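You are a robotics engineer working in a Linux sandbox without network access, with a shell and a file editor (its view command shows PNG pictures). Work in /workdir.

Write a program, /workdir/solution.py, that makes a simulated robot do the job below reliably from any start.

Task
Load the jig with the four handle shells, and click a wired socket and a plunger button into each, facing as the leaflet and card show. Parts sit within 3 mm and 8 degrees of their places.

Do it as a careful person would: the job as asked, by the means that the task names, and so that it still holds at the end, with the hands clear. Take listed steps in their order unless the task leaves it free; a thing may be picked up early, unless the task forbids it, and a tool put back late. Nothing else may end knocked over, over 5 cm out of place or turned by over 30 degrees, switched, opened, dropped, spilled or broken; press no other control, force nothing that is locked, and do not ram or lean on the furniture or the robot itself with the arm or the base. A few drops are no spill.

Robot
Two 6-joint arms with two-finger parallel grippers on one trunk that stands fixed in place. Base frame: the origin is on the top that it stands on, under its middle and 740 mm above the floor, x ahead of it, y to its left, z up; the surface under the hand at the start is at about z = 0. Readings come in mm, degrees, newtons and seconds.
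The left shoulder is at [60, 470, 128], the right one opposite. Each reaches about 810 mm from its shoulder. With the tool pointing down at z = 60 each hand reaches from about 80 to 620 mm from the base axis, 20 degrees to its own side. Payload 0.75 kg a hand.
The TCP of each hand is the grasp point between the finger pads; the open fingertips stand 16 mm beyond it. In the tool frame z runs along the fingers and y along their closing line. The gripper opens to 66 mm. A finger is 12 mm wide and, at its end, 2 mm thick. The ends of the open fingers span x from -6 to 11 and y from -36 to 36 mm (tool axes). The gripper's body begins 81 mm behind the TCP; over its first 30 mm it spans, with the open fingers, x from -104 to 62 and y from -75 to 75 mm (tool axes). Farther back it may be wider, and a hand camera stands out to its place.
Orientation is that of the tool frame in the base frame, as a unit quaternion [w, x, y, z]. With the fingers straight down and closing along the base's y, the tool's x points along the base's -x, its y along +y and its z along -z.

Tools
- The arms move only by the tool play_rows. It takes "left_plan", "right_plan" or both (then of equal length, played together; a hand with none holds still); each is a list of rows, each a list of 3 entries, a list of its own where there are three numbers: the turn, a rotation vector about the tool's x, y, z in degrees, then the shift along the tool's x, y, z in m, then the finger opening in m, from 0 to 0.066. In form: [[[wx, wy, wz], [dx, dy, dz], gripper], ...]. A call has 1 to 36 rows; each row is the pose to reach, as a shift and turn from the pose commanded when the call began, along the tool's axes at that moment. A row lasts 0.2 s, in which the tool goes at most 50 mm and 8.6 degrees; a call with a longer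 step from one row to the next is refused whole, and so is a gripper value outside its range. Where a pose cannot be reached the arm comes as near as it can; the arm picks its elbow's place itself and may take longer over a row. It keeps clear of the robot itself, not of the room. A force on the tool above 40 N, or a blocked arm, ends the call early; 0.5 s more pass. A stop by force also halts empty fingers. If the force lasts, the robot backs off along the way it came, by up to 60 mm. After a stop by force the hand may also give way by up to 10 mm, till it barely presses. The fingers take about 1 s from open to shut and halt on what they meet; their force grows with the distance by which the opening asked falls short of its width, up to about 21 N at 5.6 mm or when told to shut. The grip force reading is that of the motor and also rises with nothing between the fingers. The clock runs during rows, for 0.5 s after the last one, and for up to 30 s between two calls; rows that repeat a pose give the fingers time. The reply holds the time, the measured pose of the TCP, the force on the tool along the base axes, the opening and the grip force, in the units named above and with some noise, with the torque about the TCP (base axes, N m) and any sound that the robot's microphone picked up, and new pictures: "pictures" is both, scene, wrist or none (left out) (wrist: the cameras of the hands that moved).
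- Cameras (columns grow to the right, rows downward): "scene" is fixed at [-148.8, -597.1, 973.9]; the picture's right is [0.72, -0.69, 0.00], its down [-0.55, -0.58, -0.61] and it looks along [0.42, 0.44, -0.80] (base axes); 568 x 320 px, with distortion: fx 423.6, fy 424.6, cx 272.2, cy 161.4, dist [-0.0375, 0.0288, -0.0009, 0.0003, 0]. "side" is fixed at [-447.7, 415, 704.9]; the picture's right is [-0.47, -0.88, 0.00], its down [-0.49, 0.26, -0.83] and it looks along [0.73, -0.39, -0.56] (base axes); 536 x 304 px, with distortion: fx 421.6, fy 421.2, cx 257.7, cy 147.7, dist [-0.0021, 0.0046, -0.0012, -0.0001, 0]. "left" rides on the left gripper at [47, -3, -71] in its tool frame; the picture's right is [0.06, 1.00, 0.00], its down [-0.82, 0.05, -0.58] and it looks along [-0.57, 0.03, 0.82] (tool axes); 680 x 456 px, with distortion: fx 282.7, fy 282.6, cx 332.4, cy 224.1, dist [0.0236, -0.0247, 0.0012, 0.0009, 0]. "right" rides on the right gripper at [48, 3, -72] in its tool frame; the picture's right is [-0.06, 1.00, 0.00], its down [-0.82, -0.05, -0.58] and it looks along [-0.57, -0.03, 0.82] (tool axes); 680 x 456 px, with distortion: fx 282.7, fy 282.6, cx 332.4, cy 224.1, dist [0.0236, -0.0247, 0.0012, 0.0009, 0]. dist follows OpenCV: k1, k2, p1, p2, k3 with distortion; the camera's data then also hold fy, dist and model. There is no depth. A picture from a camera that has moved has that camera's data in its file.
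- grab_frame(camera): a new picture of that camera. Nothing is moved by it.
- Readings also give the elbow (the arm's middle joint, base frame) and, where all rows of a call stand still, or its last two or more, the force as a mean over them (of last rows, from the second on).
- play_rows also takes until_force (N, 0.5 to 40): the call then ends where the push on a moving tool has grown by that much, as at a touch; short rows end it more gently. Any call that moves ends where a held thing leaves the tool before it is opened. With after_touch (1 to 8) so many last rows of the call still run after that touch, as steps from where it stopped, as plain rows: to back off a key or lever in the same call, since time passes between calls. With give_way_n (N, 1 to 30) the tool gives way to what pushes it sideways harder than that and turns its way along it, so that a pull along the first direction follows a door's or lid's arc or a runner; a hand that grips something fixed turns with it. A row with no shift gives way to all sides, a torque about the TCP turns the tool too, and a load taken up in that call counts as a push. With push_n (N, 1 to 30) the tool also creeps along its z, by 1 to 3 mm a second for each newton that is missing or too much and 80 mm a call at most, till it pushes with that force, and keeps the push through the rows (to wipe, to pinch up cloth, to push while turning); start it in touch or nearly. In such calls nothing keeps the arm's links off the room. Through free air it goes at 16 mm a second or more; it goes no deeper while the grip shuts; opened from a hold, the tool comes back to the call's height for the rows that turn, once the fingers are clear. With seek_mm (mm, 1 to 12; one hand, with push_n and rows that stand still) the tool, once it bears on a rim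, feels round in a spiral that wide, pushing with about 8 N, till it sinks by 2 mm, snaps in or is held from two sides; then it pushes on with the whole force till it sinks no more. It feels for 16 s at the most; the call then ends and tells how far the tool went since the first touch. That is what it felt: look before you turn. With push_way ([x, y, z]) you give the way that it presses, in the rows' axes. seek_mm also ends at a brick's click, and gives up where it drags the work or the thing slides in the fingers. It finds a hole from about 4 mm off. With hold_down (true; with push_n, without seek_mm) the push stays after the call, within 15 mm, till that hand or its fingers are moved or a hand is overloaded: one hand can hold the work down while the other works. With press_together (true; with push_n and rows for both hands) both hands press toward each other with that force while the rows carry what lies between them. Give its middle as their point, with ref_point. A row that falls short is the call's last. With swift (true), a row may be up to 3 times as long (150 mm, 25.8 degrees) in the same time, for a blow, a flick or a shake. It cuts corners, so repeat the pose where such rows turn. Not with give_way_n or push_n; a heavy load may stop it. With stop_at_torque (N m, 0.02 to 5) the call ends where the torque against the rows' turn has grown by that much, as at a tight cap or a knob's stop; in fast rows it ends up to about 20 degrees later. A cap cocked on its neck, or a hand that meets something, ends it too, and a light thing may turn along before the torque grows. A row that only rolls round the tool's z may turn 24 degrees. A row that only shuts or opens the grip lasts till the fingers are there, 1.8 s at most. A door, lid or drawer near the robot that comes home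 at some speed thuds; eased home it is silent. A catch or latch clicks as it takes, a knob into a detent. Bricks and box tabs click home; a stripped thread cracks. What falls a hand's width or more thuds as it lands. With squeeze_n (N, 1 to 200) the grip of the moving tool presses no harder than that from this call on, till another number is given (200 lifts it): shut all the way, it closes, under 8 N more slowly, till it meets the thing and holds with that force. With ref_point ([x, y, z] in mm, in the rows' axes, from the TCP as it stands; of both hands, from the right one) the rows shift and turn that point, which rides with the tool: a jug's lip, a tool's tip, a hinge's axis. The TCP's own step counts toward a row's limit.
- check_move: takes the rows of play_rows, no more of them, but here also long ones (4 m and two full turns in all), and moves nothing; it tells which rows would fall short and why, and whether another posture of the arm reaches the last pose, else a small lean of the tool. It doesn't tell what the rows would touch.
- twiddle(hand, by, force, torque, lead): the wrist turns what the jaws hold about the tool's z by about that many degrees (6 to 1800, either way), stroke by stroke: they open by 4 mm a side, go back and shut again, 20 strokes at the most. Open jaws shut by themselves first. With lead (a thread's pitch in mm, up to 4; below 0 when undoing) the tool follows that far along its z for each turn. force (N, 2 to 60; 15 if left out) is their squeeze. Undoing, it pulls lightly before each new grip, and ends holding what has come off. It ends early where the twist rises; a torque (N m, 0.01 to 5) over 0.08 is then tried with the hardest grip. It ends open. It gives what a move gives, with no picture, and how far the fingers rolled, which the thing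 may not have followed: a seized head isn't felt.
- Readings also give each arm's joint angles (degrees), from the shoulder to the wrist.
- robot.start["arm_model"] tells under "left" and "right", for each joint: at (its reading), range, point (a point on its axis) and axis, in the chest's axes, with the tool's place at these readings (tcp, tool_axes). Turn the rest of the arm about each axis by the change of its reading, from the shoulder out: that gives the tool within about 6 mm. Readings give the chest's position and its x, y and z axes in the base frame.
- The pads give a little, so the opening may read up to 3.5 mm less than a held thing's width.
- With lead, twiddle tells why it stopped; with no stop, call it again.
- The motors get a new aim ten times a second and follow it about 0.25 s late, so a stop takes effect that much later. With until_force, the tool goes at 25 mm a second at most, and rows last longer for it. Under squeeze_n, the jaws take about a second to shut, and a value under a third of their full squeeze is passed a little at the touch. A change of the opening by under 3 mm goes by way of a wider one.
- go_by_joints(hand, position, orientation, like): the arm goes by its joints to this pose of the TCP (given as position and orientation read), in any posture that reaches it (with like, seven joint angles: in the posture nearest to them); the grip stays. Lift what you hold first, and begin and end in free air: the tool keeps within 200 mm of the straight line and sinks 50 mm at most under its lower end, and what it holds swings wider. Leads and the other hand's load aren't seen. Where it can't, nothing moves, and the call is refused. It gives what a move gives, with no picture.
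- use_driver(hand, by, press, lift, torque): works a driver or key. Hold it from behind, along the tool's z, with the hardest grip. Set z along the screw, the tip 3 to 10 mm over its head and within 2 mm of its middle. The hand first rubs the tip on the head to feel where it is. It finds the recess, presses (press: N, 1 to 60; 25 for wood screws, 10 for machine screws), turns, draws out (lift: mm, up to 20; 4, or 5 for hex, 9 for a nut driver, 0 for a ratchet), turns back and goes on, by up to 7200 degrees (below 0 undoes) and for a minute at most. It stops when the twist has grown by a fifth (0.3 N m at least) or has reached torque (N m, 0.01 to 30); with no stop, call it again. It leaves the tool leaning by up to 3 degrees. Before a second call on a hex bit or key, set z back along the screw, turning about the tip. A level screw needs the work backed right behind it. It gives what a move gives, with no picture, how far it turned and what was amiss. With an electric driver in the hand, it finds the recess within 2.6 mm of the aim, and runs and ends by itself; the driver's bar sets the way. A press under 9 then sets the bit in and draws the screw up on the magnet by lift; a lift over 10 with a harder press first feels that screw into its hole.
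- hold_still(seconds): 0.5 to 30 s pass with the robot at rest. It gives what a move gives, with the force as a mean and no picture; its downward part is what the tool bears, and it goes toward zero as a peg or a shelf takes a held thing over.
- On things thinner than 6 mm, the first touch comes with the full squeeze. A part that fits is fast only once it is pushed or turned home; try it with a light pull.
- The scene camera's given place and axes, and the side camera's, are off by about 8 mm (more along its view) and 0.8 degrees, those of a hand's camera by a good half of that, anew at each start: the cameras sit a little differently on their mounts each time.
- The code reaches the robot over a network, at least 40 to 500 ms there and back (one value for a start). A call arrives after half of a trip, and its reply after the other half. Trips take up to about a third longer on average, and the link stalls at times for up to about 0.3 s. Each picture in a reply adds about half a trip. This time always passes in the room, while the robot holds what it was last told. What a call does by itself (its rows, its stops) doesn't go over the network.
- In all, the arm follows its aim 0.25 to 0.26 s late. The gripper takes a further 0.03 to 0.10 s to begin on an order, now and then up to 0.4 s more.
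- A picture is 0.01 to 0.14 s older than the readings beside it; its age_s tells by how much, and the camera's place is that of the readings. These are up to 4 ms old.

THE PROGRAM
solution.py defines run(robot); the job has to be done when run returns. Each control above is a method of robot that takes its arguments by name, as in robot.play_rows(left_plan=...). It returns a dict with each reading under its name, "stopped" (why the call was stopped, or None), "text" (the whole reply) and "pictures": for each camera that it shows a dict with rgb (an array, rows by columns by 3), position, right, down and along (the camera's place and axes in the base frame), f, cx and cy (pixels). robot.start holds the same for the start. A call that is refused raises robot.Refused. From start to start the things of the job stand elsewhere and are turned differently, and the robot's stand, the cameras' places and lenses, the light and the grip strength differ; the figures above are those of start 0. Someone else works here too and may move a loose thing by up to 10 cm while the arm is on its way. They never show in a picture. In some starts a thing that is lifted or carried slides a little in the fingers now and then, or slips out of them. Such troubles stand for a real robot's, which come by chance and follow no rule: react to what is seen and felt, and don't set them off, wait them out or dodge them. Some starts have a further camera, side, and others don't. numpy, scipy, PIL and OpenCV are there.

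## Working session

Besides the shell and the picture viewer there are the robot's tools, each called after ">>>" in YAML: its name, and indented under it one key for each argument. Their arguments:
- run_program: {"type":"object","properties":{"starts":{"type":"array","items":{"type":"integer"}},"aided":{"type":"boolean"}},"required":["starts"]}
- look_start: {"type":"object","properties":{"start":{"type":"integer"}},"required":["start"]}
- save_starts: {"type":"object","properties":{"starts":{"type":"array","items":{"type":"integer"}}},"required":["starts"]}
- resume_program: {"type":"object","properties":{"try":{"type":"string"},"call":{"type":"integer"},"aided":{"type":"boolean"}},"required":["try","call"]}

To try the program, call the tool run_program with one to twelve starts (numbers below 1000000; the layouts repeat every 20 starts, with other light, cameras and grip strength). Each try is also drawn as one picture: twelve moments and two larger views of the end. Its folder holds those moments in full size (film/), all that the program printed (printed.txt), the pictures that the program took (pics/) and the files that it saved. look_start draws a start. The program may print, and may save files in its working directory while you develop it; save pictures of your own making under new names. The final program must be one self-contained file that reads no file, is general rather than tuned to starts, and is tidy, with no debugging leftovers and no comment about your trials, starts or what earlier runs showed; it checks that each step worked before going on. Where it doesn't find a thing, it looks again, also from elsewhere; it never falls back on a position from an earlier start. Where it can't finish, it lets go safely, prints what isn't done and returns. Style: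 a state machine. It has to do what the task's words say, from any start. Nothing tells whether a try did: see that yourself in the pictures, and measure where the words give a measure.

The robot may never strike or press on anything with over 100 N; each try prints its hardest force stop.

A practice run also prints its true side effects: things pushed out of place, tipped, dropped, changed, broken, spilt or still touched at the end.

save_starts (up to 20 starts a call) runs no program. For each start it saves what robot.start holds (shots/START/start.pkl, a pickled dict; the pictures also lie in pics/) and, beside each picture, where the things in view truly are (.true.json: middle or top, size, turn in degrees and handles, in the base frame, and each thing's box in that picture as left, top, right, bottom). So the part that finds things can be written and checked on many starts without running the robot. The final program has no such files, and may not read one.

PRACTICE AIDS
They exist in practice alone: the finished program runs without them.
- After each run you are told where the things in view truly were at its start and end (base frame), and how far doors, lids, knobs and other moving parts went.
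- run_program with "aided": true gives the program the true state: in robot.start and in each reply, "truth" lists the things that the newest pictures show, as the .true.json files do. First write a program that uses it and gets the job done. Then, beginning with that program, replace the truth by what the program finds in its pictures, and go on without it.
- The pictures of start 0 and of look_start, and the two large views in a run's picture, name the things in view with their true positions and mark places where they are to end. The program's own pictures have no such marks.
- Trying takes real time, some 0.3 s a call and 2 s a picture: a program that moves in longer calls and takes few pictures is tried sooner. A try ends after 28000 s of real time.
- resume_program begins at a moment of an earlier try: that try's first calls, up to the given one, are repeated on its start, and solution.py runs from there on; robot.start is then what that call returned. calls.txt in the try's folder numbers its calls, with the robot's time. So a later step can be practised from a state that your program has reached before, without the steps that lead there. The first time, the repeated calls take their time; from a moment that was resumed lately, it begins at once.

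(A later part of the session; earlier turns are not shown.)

>>> run_program:
  starts: [82,84,86,87,93,97,98,99]

```text
start 82: the program ran to its end; ended at 1223 s after 858 calls; force stops 0; side effects: none; picture: runs/032_start82/film.png
truly, at the start (base frame, mm): handle shell middle [100.0, 261.0, 14.0], turned -147.0 degrees; handle shell middle [239.0, 335.0, 24.0], turned -159.0 degrees; handle shell middle [363.0, 384.0, 24.0], turned -3.0 degrees; handle shell middle [367.0, 189.0, 19.0], turned 61.0 degrees; wired socket middle [428.0, -235.0, 2.0], turned 61.0 degrees; plunger button middle [399.0, 3.0, 10.0], turned 112.0 degrees; wired socket middle [133.0, -253.0, 2.0], turned -81.0 degrees; plunger button middle [109.0, -91.0, 10.0], turned 167.0 degrees; wired socket middle [346.0, -82.0, 7.0], turned 2.0 degrees; plunger button middle [176.0, 15.0, 4.0], turned 91.0 degrees; wired socket middle [237.0, -294.0, 2.0], turned -172.0 degrees; plunger button middle [268.0, -311.0, 10.0], turned 158.0 degrees; narrow foam tray middle [300.0, 348.0, 8.0], turned -92.0 degrees; long parts block middle [282.0, -204.0, 14.0], turned -93.0 degrees; leaflet middle [597.0, 110.0, 133.0], turned -92.0 degrees; detail card middle [602.0, -258.0, 133.0], turned -94.0 degrees
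truly, at the end (base frame, mm): handle shell middle [268.0, 19.0, 24.0], turned 0.0 degrees; handle shell middle [267.0, 92.0, 24.0], turned 0.0 degrees; handle shell middle [266.0, 163.0, 24.0], turned 0.0 degrees; handle shell middle [268.0, -53.0, 24.0], turned 0.0 degrees; wired socket middle [277.0, 96.0, 20.0], turned 0.0 degrees; plunger button middle [287.0, 78.0, 21.0], turned 1.0 degrees; plunger button middle [288.0, 5.0, 21.0], turned 1.0 degrees; wired socket middle [276.0, 168.0, 20.0], turned -1.0 degrees; plunger button middle [286.0, 150.0, 21.0], turned 1.0 degrees; wired socket middle [277.0, -48.0, 20.0], turned 1.0 degrees; plunger button middle [288.0, -67.0, 21.0], turned -1.0 degrees; narrow foam tray middle [300.0, 348.0, 8.0], turned -92.0 degrees; long parts block middle [282.0, -204.0, 14.0], turned -93.0 degrees; detail card middle [602.0, -258.0, 133.0], turned -94.0 degrees; leaflet middle [597.0, 110.0, 133.0], turned -92.0 degrees
pick: the fingers don't get around the wired socket
All four shells are loaded and fitted.

start 84: the program ran to its end; ended at 2056 s after 1284 calls; force stops 0; side effects: none; picture: runs/032_start84/film.png
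truly, at the start (base frame, mm): handle shell middle [74.0, 86.0, 14.0], turned 176.0 degrees; handle shell middle [147.0, 259.0, 24.0], turned -118.0 degrees; handle shell middle [258.0, 239.0, 24.0], turned -93.0 degrees; handle shell middle [326.0, 238.0, 24.0], turned -99.0 degrees; wired socket middle [412.0, -260.0, 17.0], turned 50.0 degrees; plunger button middle [264.0, -153.0, 20.0], turned -132.0 degrees; wired socket middle [125.0, -35.0, 2.0], turned 27.0 degrees; plunger button middle [438.0, -39.0, 10.0], turned -18.0 degrees; plunger button middle [239.0, -13.0, 20.0], turned 7.0 degrees; wired socket middle [329.0, -138.0, 20.0], turned 169.0 degrees; plunger button middle [286.0, -65.0, 20.0], turned -42.0 degrees; leaflet middle [590.0, -48.0, 133.0], turned -91.0 degrees; narrow foam tray middle [224.0, 244.0, 8.0], turned -95.0 degrees; long parts block middle [337.0, -323.0, 14.0], turned -87.0 degrees; detail card middle [578.0, -410.0, 133.0], turned -99.0 degrees
truly, at the end (base frame, mm): handle shell middle [268.0, -152.0, 24.0], turned 0.0 degrees; handle shell middle [266.0, -9.0, 24.0], turned 0.0 degrees; handle shell middle [268.0, -81.0, 24.0], turned 0.0 degrees; handle shell middle [267.0, 63.0, 24.0], turned 0.0 degrees; wired socket middle [412.0, -260.0, 17.0], turned 50.0 degrees; plunger button middle [288.0, -166.0, 21.0], turned 0.0 degrees; wired socket middle [276.0, 69.0, 20.0], turned -2.0 degrees; plunger button middle [286.0, -23.0, 21.0], turned 0.0 degrees; wired socket middle [277.0, -76.0, 20.0], turned 0.0 degrees; plunger button middle [287.0, 50.0, 21.0], turned 1.0 degrees; wired socket middle [276.0, -4.0, 20.0], turned -3.0 degrees; plunger button middle [287.0, -95.0, 21.0], turned 0.0 degrees; long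 parts block middle [337.0, -323.0, 14.0], turned -87.0 degrees; detail card middle [578.0, -410.0, 133.0], turned -99.0 degrees; narrow foam tray middle [224.0, 245.0, 8.0], turned -95.0 degrees
Not done: nest 1 has no wired socket

start 86: the program ran to its end; ended at 1541 s after 1047 calls; force stops 0; side effects: none; picture: runs/032_start86/film.png
truly, at the start (base frame, mm): handle shell middle [65.0, 103.0, 14.0], turned -178.0 degrees; handle shell middle [485.0, 258.0, 14.0], turned 125.0 degrees; handle shell middle [292.0, 134.0, 19.0], turned 2.0 degrees; handle shell middle [359.0, 235.0, 24.0], turned -92.0 degrees; wired socket middle [326.0, -229.0, 2.0], turned 148.0 degrees; plunger button middle [251.0, -226.0, 10.0], turned 60.0 degrees; wired socket middle [322.0, -94.0, 3.0], turned -143.0 degrees; plunger button middle [348.0, -78.0, 10.0], turned -94.0 degrees; plunger button middle [396.0, -289.0, 10.0], turned -102.0 degrees; wired socket middle [364.0, -193.0, 2.0], turned -27.0 degrees; plunger button middle [239.0, -400.0, 10.0], turned -40.0 degrees; leaflet middle [511.0, -45.0, 133.0], turned -90.0 degrees; narrow foam tray middle [257.0, 230.0, 8.0], turned -88.0 degrees; long parts block middle [232.0, -304.0, 14.0], turned -93.0 degrees; detail card middle [559.0, -418.0, 133.0], turned -89.0 degrees
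truly, at the end (base frame, mm): handle shell middle [216.0, -8.0, 24.0], turned 0.0 degrees; handle shell middle [217.0, 64.0, 24.0], turned 0.0 degrees; handle shell middle [217.0, -153.0, 24.0], turned 0.0 degrees; handle shell middle [217.0, -82.0, 24.0], turned 0.0 degrees; wired socket middle [226.0, -3.0, 20.0], turned -1.0 degrees; plunger button middle [236.0, -22.0, 21.0], turned -1.0 degrees; wired socket middle [322.0, -94.0, 3.0], turned -143.0 degrees; plunger button middle [237.0, 50.0, 21.0], turned 1.0 degrees; plunger button middle [237.0, -95.0, 21.0], turned 1.0 degrees; wired socket middle [226.0, 68.0, 20.0], turned 0.0 degrees; plunger button middle [237.0, -167.0, 21.0], turned 0.0 degrees; detail card middle [559.0, -418.0, 133.0], turned -89.0 degrees; long parts block middle [232.0, -304.0, 14.0], turned -93.0 degrees; narrow foam tray middle [257.0, 231.0, 8.0], turned -88.0 degrees
pick: there is no way to handle a wired socket where it is
pick: there is no way to handle a wired socket where it is
pick: the fingers don't get around the handle shell
pick: the handle shell is not where it was
insert: the handle shell doesn't go into its place
pick: there is no way to handle a wired socket where it is
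pick: there is no way to handle a wired socket where it is
pick: there is no way to handle a wired socket where it is
pick: there is no way to handle a wired socket where it is
pick: there is no way to handle a wired socket where it is
Not done: nest 1 has no wired socket

start 87: the program ran to its end; ended at 1242 s after 840 calls; force stops 0; side effects: none; picture: runs/032_start87/film.png
truly, at the start (base frame, mm): handle shell middle [430.0, 269.0, 14.0], turned -106.0 degrees; handle shell middle [109.0, 31.0, 14.0], turned -90.0 degrees; handle shell middle [265.0, 273.0, 24.0], turned -154.0 degrees; handle shell middle [396.0, 121.0, 14.0], turned 167.0 degrees; wired socket middle [368.0, -114.0, 2.0], turned 167.0 degrees; plunger button middle [424.0, -196.0, 10.0], turned 62.0 degrees; wired socket middle [282.0, -94.0, 17.0], turned -117.0 degrees; plunger button middle [140.0, -156.0, 10.0], turned -147.0 degrees; wired socket middle [361.0, -206.0, 2.0], turned 169.0 degrees; plunger button middle [221.0, -79.0, 20.0], turned 61.0 degrees; wired socket middle [382.0, 1.0, 3.0], turned -99.0 degrees; plunger button middle [347.0, -168.0, 4.0], turned -90.0 degrees; narrow foam tray middle [216.0, 249.0, 8.0], turned -86.0 degrees; long parts block middle [282.0, -304.0, 14.0], turned -93.0 degrees; leaflet middle [582.0, -44.0, 133.0], turned -86.0 degrees
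truly, at the end (base frame, mm): handle shell middle [268.0, -9.0, 24.0], turned 0.0 degrees; handle shell middle [267.0, -152.0, 24.0], turned 0.0 degrees; handle shell middle [266.0, 63.0, 24.0], turned 0.0 degrees; handle shell middle [266.0, -81.0, 24.0], turned 0.0 degrees; wired socket middle [275.0, -76.0, 20.0], turned 2.0 degrees; plunger button middle [286.0, -94.0, 21.0], turned 1.0 degrees; wired socket middle [277.0, -4.0, 20.0], turned 0.0 degrees; plunger button middle [288.0, -23.0, 21.0], turned -1.0 degrees; wired socket middle [277.0, -148.0, 20.0], turned 1.0 degrees; plunger button middle [286.0, 49.0, 21.0], turned 0.0 degrees; wired socket middle [276.0, 68.0, 20.0], turned -1.0 degrees; plunger button middle [287.0, -166.0, 21.0], turned 0.0 degrees; detail card middle [529.0, -430.0, 133.0], turned -116.0 degrees; long parts block middle [282.0, -304.0, 14.0], turned -93.0 degrees; narrow foam tray middle [216.0, 249.0, 8.0], turned -86.0 degrees
release: the right arm didn't get to a pose: stopped in row 3 (right hand): the held thing left the tool; the commanded pose is now the measured one
All four shells are loaded and fitted.

start 93: the program ran to its end; ended at 1984 s after 1156 calls; force stops 0; side effects: none; picture: runs/032_start93/film.png
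truly, at the start (base frame, mm): handle shell middle [28.0, 189.0, 14.0], turned 105.0 degrees; handle shell middle [223.0, 282.0, 24.0], turned -91.0 degrees; handle shell middle [291.0, 278.0, 24.0], turned -86.0 degrees; handle shell middle [350.0, 89.0, 14.0], turned 70.0 degrees; wired socket middle [127.0, -110.0, 2.0], turned -100.0 degrees; plunger button middle [368.0, -261.0, 10.0], turned -134.0 degrees; wired socket middle [332.0, -103.0, 2.0], turned -75.0 degrees; plunger button middle [354.0, -221.0, 10.0], turned 97.0 degrees; wired socket middle [191.0, -353.0, 2.0], turned 58.0 degrees; plunger button middle [314.0, -330.0, 4.0], turned -44.0 degrees; wired socket middle [123.0, -262.0, 2.0], turned -159.0 degrees; plunger button middle [352.0, -38.0, 10.0], turned 121.0 degrees; leaflet middle [529.0, 31.0, 133.0], turned -85.0 degrees; narrow foam tray middle [257.0, 280.0, 8.0], turned -88.0 degrees; long parts block middle [238.0, -243.0, 14.0], turned -101.0 degrees; detail card middle [533.0, -390.0, 133.0], turned -86.0 degrees
truly, at the end (base frame, mm): handle shell middle [218.0, -30.0, 24.0], turned 0.0 degrees; handle shell middle [216.0, 113.0, 24.0], turned 0.0 degrees; handle shell middle [217.0, 41.0, 24.0], turned 0.0 degrees; handle shell middle [217.0, -103.0, 24.0], turned 0.0 degrees; wired socket middle [226.0, 46.0, 20.0], turned -1.0 degrees; wired socket middle [226.0, 118.0, 20.0], turned -1.0 degrees; plunger button middle [370.0, -318.0, 4.0], turned 0.0 degrees; plunger button middle [236.0, 99.0, 21.0], turned 0.0 degrees; detail card middle [533.0, -390.0, 133.0], turned -86.0 degrees; narrow foam tray middle [257.0, 280.0, 8.0], turned -88.0 degrees; long parts block middle [238.0, -243.0, 14.0], turned -101.0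 degrees
insert: the shell isn't seen in nest 4
insert: the shell isn't seen in nest 1
insert: the shell isn't seen in nest 1
pick: the right arm has no free way to a pose
pick: the plunger button is not where it was
pick: there is no way to handle a plunger button where it is
pick: there is no way to handle a plunger button where it is
pick: there is no way to handle a plunger button where it is
pick: there is no way to handle a plunger button where it is
pick: there is no way to handle a plunger button where it is
Not done: nest 1 has no plunger button

start 97: the program ran to its end; ended at 2093 s after 1180 calls; force stops 0; side effects: none; picture: runs/032_start97/film.png
truly, at the start (base frame, mm): handle shell middle [201.0, 68.0, 19.0], turned 169.0 degrees; handle shell middle [111.0, 250.0, 14.0], turned -102.0 degrees; handle shell middle [436.0, 159.0, 14.0], turned -84.0 degrees; handle shell middle [392.0, 439.0, 14.0], turned 9.0 degrees; wired socket middle [201.0, -121.0, 2.0], turned -78.0 degrees; plunger button middle [342.0, -54.0, 20.0], turned 144.0 degrees; wired socket middle [213.0, -78.0, 8.0], turned 68.0 degrees; plunger button middle [437.0, -120.0, 10.0], turned 6.0 degrees; wired socket middle [285.0, 42.0, 14.0], turned -86.0 degrees; plunger button middle [327.0, -3.0, 20.0], turned -81.0 degrees; wired socket middle [475.0, 25.0, 2.0], turned -153.0 degrees; plunger button middle [420.0, -309.0, 10.0], turned 100.0 degrees; long parts block middle [332.0, -204.0, 14.0], turned -93.0 degrees; narrow foam tray middle [288.0, 320.0, 8.0], turned -81.0 degrees; leaflet middle [630.0, 51.0, 133.0], turned -91.0 degrees; detail card middle [551.0, -326.0, 133.0], turned -83.0 degrees
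truly, at the end (base frame, mm): handle shell middle [318.0, -53.0, 24.0], turned 0.0 degrees; handle shell middle [316.0, 92.0, 24.0], turned 0.0 degrees; handle shell middle [318.0, 19.0, 24.0], turned 0.0 degrees; handle shell middle [316.0, 164.0, 24.0], turned 0.0 degrees; wired socket middle [327.0, -48.0, 20.0], turned 0.0 degrees; plunger button middle [336.0, 78.0, 21.0], turned 1.0 degrees; wired socket middle [327.0, 23.0, 20.0], turned 1.0 degrees; plunger button middle [337.0, 5.0, 21.0], turned 0.0 degrees; wired socket middle [326.0, 96.0, 20.0], turned 0.0 degrees; plunger button middle [336.0, 150.0, 21.0], turned 0.0 degrees; wired socket middle [326.0, 168.0, 20.0], turned 0.0 degrees; plunger button middle [338.0, -66.0, 21.0], turned 1.0 degrees; narrow foam tray middle [288.0, 320.0, 8.0], turned -81.0 degrees; detail card middle [551.0, -326.0, 133.0], turned -83.0 degrees; long parts block middle [332.0, -204.0, 14.0], turned -93.0 degrees
All four shells are loaded and fitted.

start 98: the program ran to its end; ended at 2400 s after 1378 calls; force stops 0; side effects: none; picture: runs/032_start98/film.png
truly, at the start (base frame, mm): handle shell middle [397.0, 152.0, 22.0], turned 140.0 degrees; handle shell middle [103.0, 262.0, 14.0], turned -116.0 degrees; handle shell middle [389.0, 282.0, 24.0], turned -88.0 degrees; handle shell middle [576.0, 315.0, 14.0], turned -58.0 degrees; wired socket middle [227.0, -161.0, 6.0], turned 159.0 degrees; plunger button middle [441.0, -130.0, 10.0], turned -3.0 degrees; wired socket middle [193.0, 11.0, 2.0], turned 169.0 degrees; plunger button middle [469.0, -345.0, 10.0], turned -92.0 degrees; wired socket middle [455.0, 23.0, 2.0], turned -177.0 degrees; plunger button middle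 [169.0, -116.0, 10.0], turned 63.0 degrees; wired socket middle [294.0, 43.0, 12.0], turned 111.0 degrees; plunger button middle [286.0, -93.0, 15.0], turned -107.0 degrees; long parts block middle [332.0, -254.0, 14.0], turned -93.0 degrees; narrow foam tray middle [355.0, 285.0, 8.0], turned -90.0 degrees; leaflet middle [639.0, 8.0, 133.0], turned -90.0 degrees; detail card middle [590.0, -376.0, 133.0], turned -92.0 degrees
truly, at the end (base frame, mm): handle shell middle [316.0, -103.0, 24.0], turned 0.0 degrees; handle shell middle [318.0, -31.0, 24.0], turned 0.0 degrees; handle shell middle [316.0, 41.0, 24.0], turned 0.0 degrees; handle shell middle [318.0, 113.0, 24.0], turned 0.0 degrees; wired socket middle [232.0, -163.0, 6.0], turned 160.0 degrees; plunger button middle [337.0, -45.0, 21.0], turned 0.0 degrees; wired socket middle [326.0, -98.0, 20.0], turned -1.0 degrees; plunger button middle [336.0, -116.0, 21.0], turned 0.0 degrees; wired socket middle [327.0, -26.0, 20.0], turned -2.0 degrees; plunger button middle [337.0, 100.0, 21.0], turned 1.0 degrees; wired socket middle [326.0, 46.0, 20.0], turned -2.0 degrees; plunger button middle [336.0, 28.0, 21.0], turned 1.0 degrees; narrow foam tray middle [354.0, 285.0, 8.0], turned -90.0 degrees; long parts block middle [332.0, -254.0, 14.0], turned -93.0 degrees; detail card middle [590.0, -376.0, 133.0], turned -92.0 degrees
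pick: the plunger button is not gripped as it should be
pick: there is no way to handle a wired socket where it is
Not done: nest 4 has no wired socket

start 99: the program ran to its end; ended at 362 s after 202 calls; force stops 0; side effects: none; picture: runs/032_start99/film.png
truly, at the start (base frame, mm): handle shell middle [266.0, 81.0, 19.0], turned -48.0 degrees; handle shell middle [216.0, 233.0, 24.0], turned -114.0 degrees; handle shell middle [-104.0, 75.0, 14.0], turned -113.0 degrees; handle shell middle [410.0, 245.0, 14.0], turned 67.0 degrees; wired socket middle [308.0, -218.0, 2.0], turned 42.0 degrees; plunger button middle [254.0, -83.0, 4.0], turned -73.0 degrees; wired socket middle [280.0, -106.0, 2.0], turned 14.0 degrees; plunger button middle [187.0, -87.0, 20.0], turned -139.0 degrees; wired socket middle [214.0, -458.0, 2.0], turned 113.0 degrees; plunger button middle [312.0, -15.0, 10.0], turned 16.0 degrees; wired socket middle [335.0, -341.0, 2.0], turned 130.0 degrees; leaflet middle [477.0, -49.0, 133.0], turned -89.0 degrees; narrow foam tray middle [207.0, 230.0, 8.0], turned -88.0 degrees; long parts block middle [182.0, -304.0, 14.0], turned -93.0 degrees; detail card middle [494.0, -411.0, 133.0], turned -92.0 degrees
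truly, at the end (base frame, mm): handle shell middle [266.0, 81.0, 19.0], turned -48.0 degrees; handle shell middle [216.0, 233.0, 24.0], turned -114.0 degrees; handle shell middle [-100.0, 70.0, 14.0], turned -114.0 degrees; handle shell middle [410.0, 245.0, 14.0], turned 67.0 degrees; wired socket middle [308.0, -218.0, 2.0], turned 42.0 degrees; wired socket middle [280.0, -106.0, 2.0], turned 14.0 degrees; plunger button middle [315.0, -158.0, 10.0], turned -24.0 degrees; wired socket middle [214.0, -458.0, 2.0], turned 113.0 degrees; plunger button middle [312.0, -15.0, 10.0], turned 16.0 degrees; wired socket middle [335.0, -341.0, 2.0], turned 130.0 degrees; detail card middle [494.0, -411.0, 133.0], turned -92.0 degrees; long parts block middle [182.0, -304.0, 14.0], turned -93.0 degrees; narrow foam tray middle [207.0, 230.0, 8.0], turned -88.0 degrees
carry: the left arm has no free way to a pose
carry: the left arm has no free way to a pose
carry: the left arm has no free way to a pose
carry: the left arm has no free way to a pose
carry: the left arm has no free way to a pose
carry: the left arm has no free way to a pose
carry: the left arm has no free way to a pose
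carry: the left arm has no free way to a pose
carry: the left arm has no free way to a pose
look: a place can't be looked at
look: a place can't be looked at
look: a place can't be looked at
look: a place can't be looked at
look: a place can't be looked at
look: a place can't be looked at
look: a place can't be looked at
look: a place can't be looked at
look: a place can't be looked at
look: a place can't be looked at
look: a place can't be looked at
look: a place can't be looked at
look: a place can't be looked at
look: a place can't be looked at
look: a place can't be looked at
look: a place can't be looked at
look: a place can't be looked at
look: a place can't be looked at
look: a place can't be looked at
look: a place can't be looked at
look: a place can't be looked at
Not done: nest 1 has no handle shell; nest 1 has no wired socket; nest 1 has no plunger button; nest 2 has no handle shell; nest 2 has no wired socket; nest 2 has no plunger button; nest 3 has no handle shell; nest 3 has no wired socket; nest 3 has no plunger button; nest 4 has no handle shell; nest 4 has no wired socket; nest 4 has no plunger button
```

```bash
cd /workdir; wc -l src/*.py; ls runs | tail -12; cat build.sh
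```

```text
   187 src/a_geometry.py
   133 src/b_models.py
   265 src/c_vision.py
   219 src/d_arm.py
   163 src/e_rig.py
   157 src/f_site.py
   122 src/g_find.py
   146 src/h_kinds.py
   122 src/i_bench.py
   240 src/j_plan.py
   575 src/k_job.py
  2329 total
028_start69
029_start69
030_start69
031_start69
032_start82
032_start84
032_start86
032_start87
032_start93
032_start97
032_start98
032_start99
#!/bin/bash
# ./build.sh dev | final
cd /workdir
if [ "$1" = final ]; then cat src/[a-y]_*.py | grep -v '# DEV$' > solution.py; else cat src/[a-y]_*.py dev/rec.py > solution.py; fi
python -m py_compile solution.py && rm -rf __pycache__ && wc -l solution.py
```

```bash
cd /workdir; cat src/k_job.py
```

```text
# --------------------------------------------------------------------------- the job

# Tool poses from which a hand camera sees its half of the table: x, y, z, yaw and pitch.
STATIONS = ((320, 340, 250, -90, 15), (360, 460, 250, -90, 0), (440, 380, 250, 180, 30),
            (360, 180, 250, 150, 30), (280, 60, 250, 150, 15), (320, 60, 250, 30, 30),
            (40, 180, 250, 0, 30), (-40, 180, 250, 30, 0))
DITHER = ((0, 0), (0, 0), (0, 0.7), (0, -0.7), (0.8, 0), (-0.8, 0))
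POKES = (((0, 0), (0.7, -0.6)), ((0, 0), (-0.3, -0.9)))
LEANS = ((0, 0, 0.5, 0, 0, 0), (0, 0, 1.8, -3, -5, -2), (0, 0, 1.5, 0, -12, 0), (0, 0, 1.5, 8, -4, 0))
MOST_SURVEYS, MOST_FAILURES, MOST_STEPS = 7, 7, 500


class Job:
    """The state machine: each state is a method that does one step and returns the next state."""

    def __init__(self, robot):
        self.robot = robot
        self.sounds = collections.Counter()
        self.arms = [Arm(robot, side, self.sounds) for side in ("left", "right")]
        self.rig, self.pilot, self.bench = Rig(self.arms), Pilot(self.arms), Bench(self.arms)
        self.kinds = [Shell(), Socket(), Button()]
        self.random = np.random.default_rng(0)
        self.surveys = self.inspections = 0
        # Whether the table, or the shell of a nest, may not be as it is taken to be.
        self.doubtful, self.suspect = False, None
        # The part at hand, its nest, whether it only goes aside, and its pose in the fingers.
        self.part = self.nest = self.aside = self.plan = self.held = self.seat = None

    def run(self):
        state = self.survey
        for _ in range(MOST_STEPS):
            state = note(self, state)  # DEV
            try:
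                state = state()
            except Exception as trouble:
                print(f"{state.__name__}: {trouble}")
                say('TROUBLE', trouble, '' if isinstance(trouble, Trouble) else traceback.format_exc())  # DEV
                state = self.recover
            if state is None:
                break
        self.finish()

    # ----------------------------------------------------------------------- looking

    def view_of(self, point, distance, earlier=(), arms=None, spare=14):
        """A picture of a point, from another side than the earlier ones."""
        relief = self.bench.relief()
        for choice in (arms, arms, None, None):
            with contextlib.suppress(Unreachable):
                arm, tool = self.pilot.viewpoint(point, distance, relief, [view.eye for view in earlier],
                                                 choice, spare)
                if arm.opening < WIDE:
                    self.pilot.clear(arm)
                    arm.grip(WIDE)
                self.pilot.travel(arm, tool, relief)
                return arm.photograph()
        raise Trouble("a place can't be looked at")

    def tour(self, arm):
        """Pictures of an arm's half of the table. The first tour also calibrates on the fingers."""
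        views, relief = [], self.bench.relief()
        for x, y, z, yaw, pitch in STATIONS:
            dx, dy, turned = self.random.uniform(-25, 25, 3) * (self.surveys > 1)
            tool = move(x + dx, arm.sign * y + dy, z) @ pointing(arm.sign * yaw + turned, pitch)
            with contextlib.suppress(Unreachable):
                self.pilot.travel(arm, tool, relief)
                if not views and self.surveys == 1:
                    arm.grip(14)
                    self.rig.see_fingers(arm.photograph())
                if arm.opening < WIDE:
                    arm.grip(WIDE)
                views.append(arm.photograph())
        for view in views[3:] + views[:3]:
            if self.rig.sightings_of(arm, fingers=True) < 4:
                self.rig.see_fingers(view)
        return views

    def calibrate(self, views):
        """Calibrate on the jig, from afar and then from nearby. Returns the added views."""
        rest = views
        for _ in range(3):
            rest = [view for view in rest if self.rig.see_jig(view) is None]
        if min(self.rig.sightings_of(arm) for arm in self.arms) < 2:
            raise Trouble("the jig isn't seen well enough")
        for view in views:
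            view.update()
        self.bench.place_fixtures(self.rig.jig, views)
        close = []
        for arm in self.arms[::-1]:
            for y in (-20, 40, 100):
                with contextlib.suppress(Trouble):
                    point = apply(self.rig.jig, [0, arm.sign * y, 0])
                    close.append(self.view_of(point, 165, close[-2:], [arm]))
                    self.rig.see_jig(close[-1])
        say('rig', self.rig.values, [(self.rig.sightings_of(a), self.rig.sightings_of(a, True)) for a in self.arms])  # DEV
        return close

    def survey(self):
        """Look at the whole table and find all that is loose on it."""
        self.surveys += 1
        self.part, self.doubtful, bench = None, False, self.bench
        views = [view for arm in self.arms for view in self.tour(arm)]
        if len(views) < 4:
            raise Trouble("the table can't be looked at")
        if bench.jig is None:
            views += self.calibrate(views)
        else:
            places = [ghost for _, ghost in bench.ghosts[-2:]] + [bench.nest(k)[:3, 3] for k in (0, 3)]
            for place in places:
                with contextlib.suppress(Trouble):
                    views.append(self.view_of(place, 220, views[-1:]))
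        for view in views:
            view.update()
        bench.place_fixtures(self.rig.jig, views)
        before = [part for part in bench.loose if part.nest is None]
        bench.loose = [part for part in bench.loose if part not in before]
        for kind in self.kinds:
            bench.gather(kind, views)
        for old in before:
            part = bench.same_as(old.kind, old.centre)
            if part in bench.loose:
                part.failures, part.put_at, part.fitted = old.failures, old.put_at, old.fitted
            elif bench.lacks(old.kind):
                bench.loose.append(old)
        for t in bench.fixtures.values(): say('  fixture', t.centre, round(yaw_of(t.pose)))  # DEV
        for p in bench.loose: say('  part', p.kind.name, brief(p))  # DEV
        return self.choose

    def wanting(self, kind):
        """The nests that still want a part of this kind."""
        if kind.crown is None:
            return [k for k, shell in enumerate(self.bench.nests) if shell is None]
        taken = [part.nest for part in self.bench.loose if part.kind is kind]
        return [k for k, shell in enumerate(self.bench.nests)
                if shell and kind not in shell.fitted and k not in taken]

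    def choose(self):
        """Shells come first, then sockets, then buttons; what is in their way goes aside."""
        bench = self.bench
        self.part = self.plan = None
        if bench.jig is None:
            return self.survey if self.surveys < MOST_SURVEYS else None
        if self.suspect is not None:
            return self.check_nest
        if self.surveys < (MOST_SURVEYS if self.doubtful else 2 * any(map(bench.lacks, self.kinds))):
            return self.survey
        usable = [part for part in bench.loose if part.failures < MOST_FAILURES]
        for part in usable:
            if part.nest is not None:
                self.part, self.nest, self.aside = part, part.nest, False
                return self.check_seat
        for kind in self.kinds:
            nests, parts = self.wanting(kind), [part for part in usable if part.kind is kind]
            if nests and not parts and bench.lacks(kind) and self.surveys < MOST_SURVEYS:
                return self.survey
            if not nests or not parts:
                continue
            for part in usable if kind.crown is None else ():
                if part.kind.crown is not None and bench.crowds_jig(part) and part.failures < 2:
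                    rank = sum(other.kind is part.kind and other.centre[1] > part.centre[1] for other in usable)
                    self.part, self.nest, self.aside = part, max(len(NEST_YS) - 1 - rank, 0), True
                    return self.look
            middle = np.mean([part.centre for part in parts], 0)
            self.nest = max(nests, key=lambda k: norm(bench.nest(k)[:3, 3] - middle) - 60 * bench.misses[k])
            seat = Thing(kind.body, bench.nest(self.nest) @ kind.seat)
            self.part = min(parts, key=lambda part: abs(part.centre[1] - seat.centre[1])
                            + 150 * part.failures - 400 * bench.crowds_jig(part))
            blockers = [part for part in usable
                        if seat.distance_to(apply(part.pose, part.body.skin(8.0))) < 5]
            if self.part.failures > 2 and not blockers:
                blockers = [part for part in usable if part is not self.part and part.failures < 2
                            and not part.put_at and part.distance_to(self.part.centre) < kind.radius + 25]
            if blockers and self.part not in blockers:
                self.part = blockers[0]
            self.aside = self.part.kind is not kind
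            return self.look
        return self.inspect

    def look(self):
        """Find the chosen part exactly, in close views."""
        part, bench, views = self.part, self.bench, []
        kind, arms = part.kind, Planner(bench, self.pilot, part, self.nest).likely_arms()
        for wanted in (None, 0.5, 0.42, 0.3):
            views.append(self.view_of(part.centre, kind.distance, views, arms, kind.radius))
            fit = wanted and bench.relocate(part, views, 30 + int(3 * kind.blur))
            if fit: say('  look', brief(Thing(part.body, fit.pose)), 'score %.2f n %d' % (fit.score, fit.count), 'moved', twist_of(inv(part.pose) @ fit.pose))  # DEV
            if fit and fit.score > wanted:
                part.pose = fit.pose
                bench.settle(part, 0.5)
                bench.refine(part, views)
                return self.pick
            if len(views) == 3 and not fit:
                break
        return self.search

    def search(self):
        """The part is not where it was: look around there, and failing that everywhere."""
        part, views = self.part, []
        part.failures += 1
        for _ in range(3):
            views.append(self.view_of(part.centre, 250, views))
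        fit = self.bench.relocate(part, views, 150)
        if fit is not None and norm(apply(fit.pose, part.body.centre) - part.centre) > 15:
            part.pose = fit.pose
            return self.choose
        self.bench.loose.remove(part)
        self.bench.ghosts.append((part.kind, part.centre))
        return self.survey if self.surveys < MOST_SURVEYS else self.choose

    def see_held(self):
        """Find the part between the fingers, where it may have slid. Returns the picture."""
        arm, part = self.plan.arm, self.part
        view = arm.photograph()
        if arm.width < self.plan.width / 2 - 0.5:
            raise Trouble(f"the {part.kind.name} is no longer in the fingers")
        closing = np.abs(self.held[1, :3])
        spreads = np.r_[0.7 - 0.45 * closing, 0.8 + 2.2 * closing]
        fit = part.kind.fit(arm.tool @ self.held, [view], (), spreads, (6, 4, 2.5, 1.5))
        first = fit.score  # DEV
        if fit.score < 0.36:
            along, out, turned = combinations((-3, 0, 3), (-2, 1, 4), (-14, 0, 14))
            slides = move(along, 0, out) @ move(*TIP) @ turn(Y, turned) @ move(*-TIP)
            fits = [part.kind.fit(arm.tool @ slide @ self.held, [view], (), spreads) for slide in slides]
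            other = max(fits, key=Fit.merit)
            fit = other if other.score > fit.score + 0.2 and other.count > 0.75 * fit.count else fit
        say('  held %.2f %.2f n %d w %.1f' % (first, fit.score, fit.count, arm.width), twist_of(inv(arm.tool @ self.held) @ fit.pose), 'tip', apply(inv(fit.pose) @ arm.tool, TIP))  # DEV
        if fit.score > 0.3:
            self.held = inv(arm.tool) @ fit.pose
        part.pose = arm.tool @ self.held
        return view

    def see_nest(self, view, nest):
        """Where a nest lies in a view; this takes out what the calibration misses there."""
        jig = self.bench.jig.pose
        fit = Fit(JIG, jig, [view], (7, 4, 2.5, 2), (jig, (1, 1, 0.4, 0.1, 0.1, 0.15)),
                  self.bench.parts(), jig_edges, 6, 0.01)
        say('  jig %.2f n %d' % (fit.score, fit.count), twist_of(inv(self.bench.nest(nest)) @ fit.pose @ move(y=NEST_YS[nest])))  # DEV
        return (fit.pose if fit.score > 0.45 and fit.count > 40 else jig) @ move(y=NEST_YS[nest])

    def see_shell(self, view, nest, spreads):
        """A nest's pose in a view, and the fit of the shell in it."""
        place, shell = self.see_nest(view, nest), self.bench.nests[nest]
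        screens = [self.bench.jig] + self.bench.parts(without=shell) + shell.contents()
        fit = shell.kind.fit(place, [view], screens, spreads)
        say('  shell %.2f n %d' % (fit.score, fit.count), twist_of(inv(place) @ fit.pose))  # DEV
        return place, fit

    def shell_in(self, view, nest):
        """The pose of a shell that sits in its nest, with the little play that it has there."""
        place, fit = self.see_shell(view, nest, (0.2, 0.2, 0.05, 0.05, 0.05, 0.2))
        if fit.score < 0.2 and fit.count > 80:
            self.suspect = nest
            raise Trouble(f"the shell isn't seen in nest {nest + 1}")
        return fit.pose if fit.score > 0.28 else place

    def sits_well(self, nest):
        """Whether the shell of a nest is seen in it, from one side or another."""
        views = []
        for _ in range(3):
            views.append(self.view_of(apply(self.bench.nest(nest), SHELL.centre), 170, views, None, 45))
            place, fit = self.see_shell(views[-1], nest, (1.5, 1.5, 0.7, 1.5, 1.5, 1.5))
            if fit.score > 0.36 and (np.abs(twist_of(inv(place) @ fit.pose)) < (2, 2, 2, 3.5, 2.5, 3)).all():
                return True
        return False

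    # ----------------------------------------------------------------------- handling

    def pick(self):
        part, bench = self.part, self.bench
        planner = Planner(bench, self.pilot, part, self.nest)
        self.plan = plan = planner.plan(map(planner.offer, self.arms), self.aside)
        say('  plan', told(plan, part))  # DEV
        arm, kind = plan.arm, part.kind
        self.pilot.clear(arm)
        arm.grip(plan.opening)
        goal = part.pose @ plan.grasp
        self.pilot.travel(arm, goal @ move(z=-kind.hover - 12), bench.relief(), onward=goal)
        arm.glide(goal @ move(z=6 - kind.hover))
        fit = kind.fit(part.pose, [arm.photograph()], bench.screens(part.centre, part),
                       (0.5, 0.5, 0.5, 0.8, 0.8, 0.8), (8, 5, 3, 2, 1.5))
        say('  hover %.2f n %d' % (fit.score, fit.count), apply(fit.pose, part.body.centre) - part.centre, twist_of(inv(part.pose) @ fit.pose)[3:])  # DEV
        if fit.score < 0.3:
            raise Trouble(f"the {kind.name} is not where it was")
        part.pose = fit.pose
        goal = part.pose @ plan.grasp
        with self.pilot.heading_for(arm, goal):
            arm.glide(goal @ move(z=-0.6 * kind.hover))
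            arm.glide(goal @ move(z=-0.36 * kind.hover))
            arm.settle(goal @ move(z=-0.36 * kind.hover), 0.8, 2.5, 3)
            arm.glide(goal @ move(z=-3), learn=False)
            arm.creep(-arm.miss(goal @ move(z=-0.6)))
            arm.settle(goal, 0.8, 0.8, 3)
        miss = twist_of(move(*-TIP) @ inv(goal) @ arm.tool @ move(*TIP))
        if norm(miss[:3]) > 0.12 * kind.radius + 0.5:
            raise Trouble(f"the fingers don't get around the {kind.name}")
        arm.grip(0)
        say('  grasp miss', miss[:3], 'width', arm.width)  # DEV
        if not plan.width - 3 < arm.width < plan.width + 1.2:
            arm.grip(max(plan.opening, arm.width + 5))
            raise Trouble(f"the {kind.name} is not gripped as it should be")
        self.held = inv(plan.grasp @ move(miss[0], 0, miss[2]))
        arm.lift(8)
        self.pilot.clear(arm)
        self.see_held()
        return self.carry

    def carry(self):
        """Take the part over its place, which is planned anew if the grip no longer suits it."""
        part, plan, bench = self.part, self.plan, self.bench
        grasp = inv(self.held)
        planner = Planner(bench, self.pilot, part, self.nest)
        if not planner.still_suits(plan, grasp):
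            offer = Offer(plan.arm, grasp[None], [plan.width], np.array([plan.opening]), np.zeros(1))
            self.plan = plan = planner.plan([offer], self.aside, 1.3)
            say('  replan', told(plan, part))  # DEV
        goal = plan.place @ grasp
        load = apply(self.held, part.body.feet)
        self.pilot.travel(plan.arm, move(z=part.kind.hover) @ goal, planner.relief, load, goal)
        return self.set_down if plan.nest is None else self.insert

    def let_go(self, spare, rise):
        """Open the fingers by so much and draw them back."""
        arm = self.plan.arm
        self.part.pose, self.held = arm.tool @ self.held, None
        arm.grip(arm.width + spare)
        try:
            arm.glide(move(z=rise / 4) @ arm.tool @ move(z=-0.75 * rise), learn=False)
        except Unreachable:
            self.pilot.clear(arm)

    def set_down(self):
        """Put the part on the table, to grip it anew."""
        arm, part, kind = self.plan.arm, self.part, self.part.kind
        self.see_held()
        goal = self.plan.place @ inv(self.held)
        hand = apply(goal, fingers(round(arm.width)).corners)[:, 2].min()
        goal = move(z=max(-hand, 0)) @ goal
        for height in (14, 7, 3, 0.5, -0.8):
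            arm.glide(move(z=height) @ goal, learn=height > 2)
        say('  down', twist_of(inv(self.plan.place) @ arm.tool @ self.held)[:3])  # DEV
        self.let_go(max(self.plan.opening - arm.width, 8), 0.6 * kind.hover)
        rests = [move(*part.pose[:2, 3]) @ turn(Z, yaw) @ lowered(rest[0], part.body)
                 for rest in kind.rests for yaw in range(0, 360, 3)]
        part.pose = rests[angle_between(np.array(rests), part.pose).argmin()]
        part.put_at.append(part.centre)
        part.failures += len(part.put_at) > 3
        return self.choose if self.aside or len(part.put_at) > 3 else self.look

    def aim(self):
        """Find the held part and its seat in one picture."""
        view, kind, nest = self.see_held(), self.part.kind, self.plan.nest
        self.seat = (self.see_nest if kind.crown is None else self.shell_in)(view, nest) @ kind.seat
        if kind.misfit(inv(self.held)) > 1.4:
            raise Trouble(f"the {kind.name} has slid too far in the fingers")
        return self.seat @ inv(self.held)

    def descend(self, goal, steps):
        """Go down by these steps at most, steering back when the part is pushed aside."""
        arm, snaps = self.plan.arm, self.sounds["snap"]
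        for step in steps:
            miss = arm.miss(goal)
            say('   at', miss, self.sounds['snap'])  # DEV
            if self.sounds["snap"] == snaps:
                arm.creep(-np.r_[miss[:2], np.clip(miss[2], 0.9, step)])

    def sink(self, goal):
        """Take the part from the mouth of its seat to the bottom. Returns whether it is in."""
        arm, kind = self.plan.arm, self.part.kind
        for steps in ([0.32 * kind.mouth] * 4, [1, 1], [1, 1]):
            self.descend(goal, steps)
            for _ in range(kind.shoves):
                if not self.sounds["snap"] and arm.miss(goal)[2] < 0.6 * kind.mouth:
                    arm.shove(2.5)
            if not self.sounds["snap"]:
                goal = self.aim()
            tool = inv(self.seat) @ arm.tool
            offset = (tool @ self.held)[:3, 3]
            say('   end', offset, 'h%.1f' % apply(tool, TIP)[2], self.sounds['snap'])  # DEV
            if self.sounds["snap"] or kind.is_in(offset, apply(tool, TIP)):
                return True
            if offset[2] > 0.85 * kind.mouth:
                break
        return False

    def insert(self):
        """Lower the part into its seat; where it lands on a rim, lift it and aim again."""
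        arm, kind = self.plan.arm, self.part.kind
        goal = self.aim()
        self.sounds.clear()
        with self.pilot.heading_for(arm, goal):
            for offset in DITHER[:kind.attempts]:
                for height in (kind.mouth + 12, kind.mouth + 5):
                    arm.glide(move(z=height) @ goal)
                goal = move(*offset) @ self.aim()
                arm.creep(-arm.miss(move(z=kind.mouth + 2) @ goal))
                arm.creep(-arm.miss(move(z=kind.mouth) @ goal))
                arm.settle(move(z=kind.mouth) @ goal, kind.capture, 1.6, 6)
                if self.sink(goal):
                    return self.release
                arm.glide(move(z=kind.mouth + 19) @ goal, learn=False)
        self.bench.misses[self.plan.nest] += 1
        self.bench.ghosts.append((None, self.seat[:3, 3]))
        self.doubtful = kind.crown is None
        self.suspect = None if kind.crown is None else self.nest
        raise Trouble(f"the {kind.name} doesn't go into its place")

    def release(self):
        """Let go in the seat. Open fingers can wedge in a shell and lift it; then they try again."""
        arm, kind, held = self.plan.arm, self.part.kind, self.held
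        goal = self.seat @ inv(held)
        self.part.nest = None if kind.crown is None else self.nest
        for share in (1, 0.8, 0.65, 0.65):
            self.let_go(share * kind.release, kind.rise)
            if not kind.straddle:
                break
            arm.grip(kind.straddle)
            say('   shut', arm.width, 'h%.1f' % apply(inv(self.seat) @ arm.tool, TIP)[2], self.sounds['snap'])  # DEV
            if arm.width < kind.straddle + 1.5:
                break
            self.held = held
            arm.grip(0)
            self.descend(goal, [2.2] * 5)
        else:
            self.let_go(0.65 * kind.release, 2 * kind.rise)
        return self.check_shell if kind.crown is None else self.press

    def has_clicked(self):
        return self.sounds["snap"] > self.sounds["pop"]

    def press(self):
        """Press the part until it is heard to click; its neighbour too, if something came loose."""
        part, shell = self.part, self.bench.nests[self.nest]
        part.pose = shell.pose @ part.kind.seat
        for offset in POKES[part.failures % 2]:
            for kind in [part.kind] + shell.fitted * (self.sounds["pop"] > 0):
                if not self.has_clicked():
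                    self.poke(kind, offset)
        if not self.has_clicked():
            raise Trouble(f"the {part.kind.name} doesn't click")
        self.bench.loose.remove(part)
        shell.fitted.append(part.kind)
        return self.choose

    def poke(self, kind, offset):
        """One light push from straight above; a push with any drag tilts the part."""
        arm, attitude = Planner(self.bench, self.pilot, self.part, self.nest).presser()

        def tool_on(shell):
            return move(*apply(shell @ kind.seat, kind.crown + [*offset, 0])) @ attitude @ move(*-TIP)

        goal = tool_on(self.bench.nest(self.nest))
        if norm(arm.miss(goal)[:2]) > 6 or angle_between(arm.tool, goal) > 30:
            self.pilot.travel(arm, move(z=26) @ goal, self.bench.relief(), onward=goal)
        with self.pilot.heading_for(arm, goal):
            arm.glide(move(z=21) @ goal)
            if arm.opening != kind.straddle:
                arm.grip(kind.straddle)
            arm.glide(move(z=14) @ goal)
            goal = tool_on(self.shell_in(arm.photograph(), self.nest))
            arm.glide(move(z=7) @ goal)
            arm.settle(move(z=6) @ goal, 0.45, 2, 6)
            arm.creep(-arm.miss(move(z=3) @ goal))
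            for depth in (arm.miss(goal)[2] + 1.5, 2.5, 3):
                say('   press', np.r_[(inv(self.bench.nest(self.nest))[:3, :3] @ arm.miss(goal))], self.sounds['snap'], arm.side)  # DEV
                if not self.has_clicked():
                    arm.creep(-depth * Z)
            say('   press', np.r_[(inv(self.bench.nest(self.nest))[:3, :3] @ arm.miss(goal))], self.sounds['snap'], arm.side)  # DEV
            arm.lift(12)

    def check_seat(self):
        """See whether a part that hasn't clicked still stands in its seat."""
        part, kind, views = self.part, self.part.kind, []
        for _ in range(3):
            views.append(self.view_of(apply(part.pose, kind.crown), 140, views, None, 8))
            shell = self.shell_in(views[-1], self.nest)
            fits = [kind.fit(shell @ kind.seat @ nudge(np.array(lean, float)), views[-1:], [Thing(SHELL, shell)],
                             (1, 1, 1, 5, 5, 5), (7, 4, 2.5, 1.5)) for lean in LEANS]
            fit = max(fits, key=Fit.merit)
            say('  seated %.2f n %d' % (fit.score, fit.count), twist_of(inv(shell @ kind.seat) @ fit.pose))  # DEV
            if fit.score > 0.45 and fit.count > 40:
                part.pose = fit.pose
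                if part.failures % 3 != 2:
                    return self.press
                part.nest = None
                return self.pick
        part.nest = None
        return self.look

    def check_shell(self):
        """A shell that only waits in another nest stays among the loose parts."""
        bench, part, nest = self.bench, self.part, self.plan.nest
        part.pose = bench.nest(nest)
        if nest != self.nest:
            part.put_at.append(part.centre)
            return self.look
        bench.loose.remove(part)
        bench.nests[nest], self.suspect = part, nest
        return self.check_nest

    def check_nest(self):
        nest, self.suspect = self.suspect, None
        if not self.sits_well(nest):
            self.unseat(nest)
        return self.choose

    def unseat(self, nest):
        shell, self.bench.nests[nest] = self.bench.nests[nest], None
        print(f"the shell doesn't sit in nest {nest + 1}")
        for part in self.bench.loose:
            part.nest = None if part.nest == nest else part.nest
        shell.failures += 1
        self.bench.loose.append(shell)

    def inspect(self):
        """At the end, see that all shells still sit in their nests."""
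        self.inspections += 1
        amiss = [k for k, shell in enumerate(self.bench.nests) if shell and not self.sits_well(k)]
        for nest in amiss:
            self.unseat(nest)
        return self.choose if amiss and self.inspections < 4 else None

    def recover(self):
        """After trouble: rise, put down what is still held, and choose again."""
        part = self.part
        if part is not None:
            part.failures += 1
        if self.held is not None:
            arm = self.plan.arm
            arm.grip(0)
            part.pose = arm.tool @ self.held
            if arm.width < self.plan.width / 2 - 0.5:
                self.lose()
            elif part.failures > MOST_FAILURES + 1:
                self.put_down_here()
        for arm in self.arms:
            self.pilot.clear(arm)
        if self.held is None:
            return self.choose
        self.aside, self.plan = True, self.plan._replace(place=None)
        return self.carry

    def lose(self):
        """The part has left the fingers: it may have dropped into its seat, or else below them."""
        part, self.held = self.part, None
        seat = self.bench.nest(self.nest) @ part.kind.seat
        if part.kind.crown is not None and self.bench.nests[self.nest] and norm((part.pose - seat)[:2, 3]) < 8:
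            part.pose, part.nest = seat, self.nest
            self.sounds.clear()
        else:
            part.pose = lowered(part.pose, part.body)

    def put_down_here(self):
        """Lower the held part onto whatever is below it, and let go."""
        arm = self.plan.arm
        with contextlib.suppress(Trouble):
            points = np.vstack([apply(self.held, self.part.body.feet), finger_cloud(round(arm.width))])
            arm.lift(1 - self.bench.relief(without=self.part).gap(arm.tool, points, 1))
        self.let_go(8, 18)

    def finish(self):
        """Let go, move the hands clear and tell what isn't done."""
        with contextlib.suppress(Trouble, self.robot.Refused):
            if self.held is not None:
                self.put_down_here()
        for arm in self.arms:
            with contextlib.suppress(Trouble, self.robot.Refused):
                self.pilot.clear(arm)
                self.pilot.park(arm, self.bench.relief())
        missing = [f"nest {k + 1} has no {kind.name}" for k, shell in enumerate(self.bench.nests)
                   for kind in self.kinds if shell is None or kind not in [shell.kind] + shell.fitted]
        print("Not done: " + "; ".join(missing) if missing else "All four shells are loaded and fitted.")


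def run(robot):
    Job(robot).run()
```

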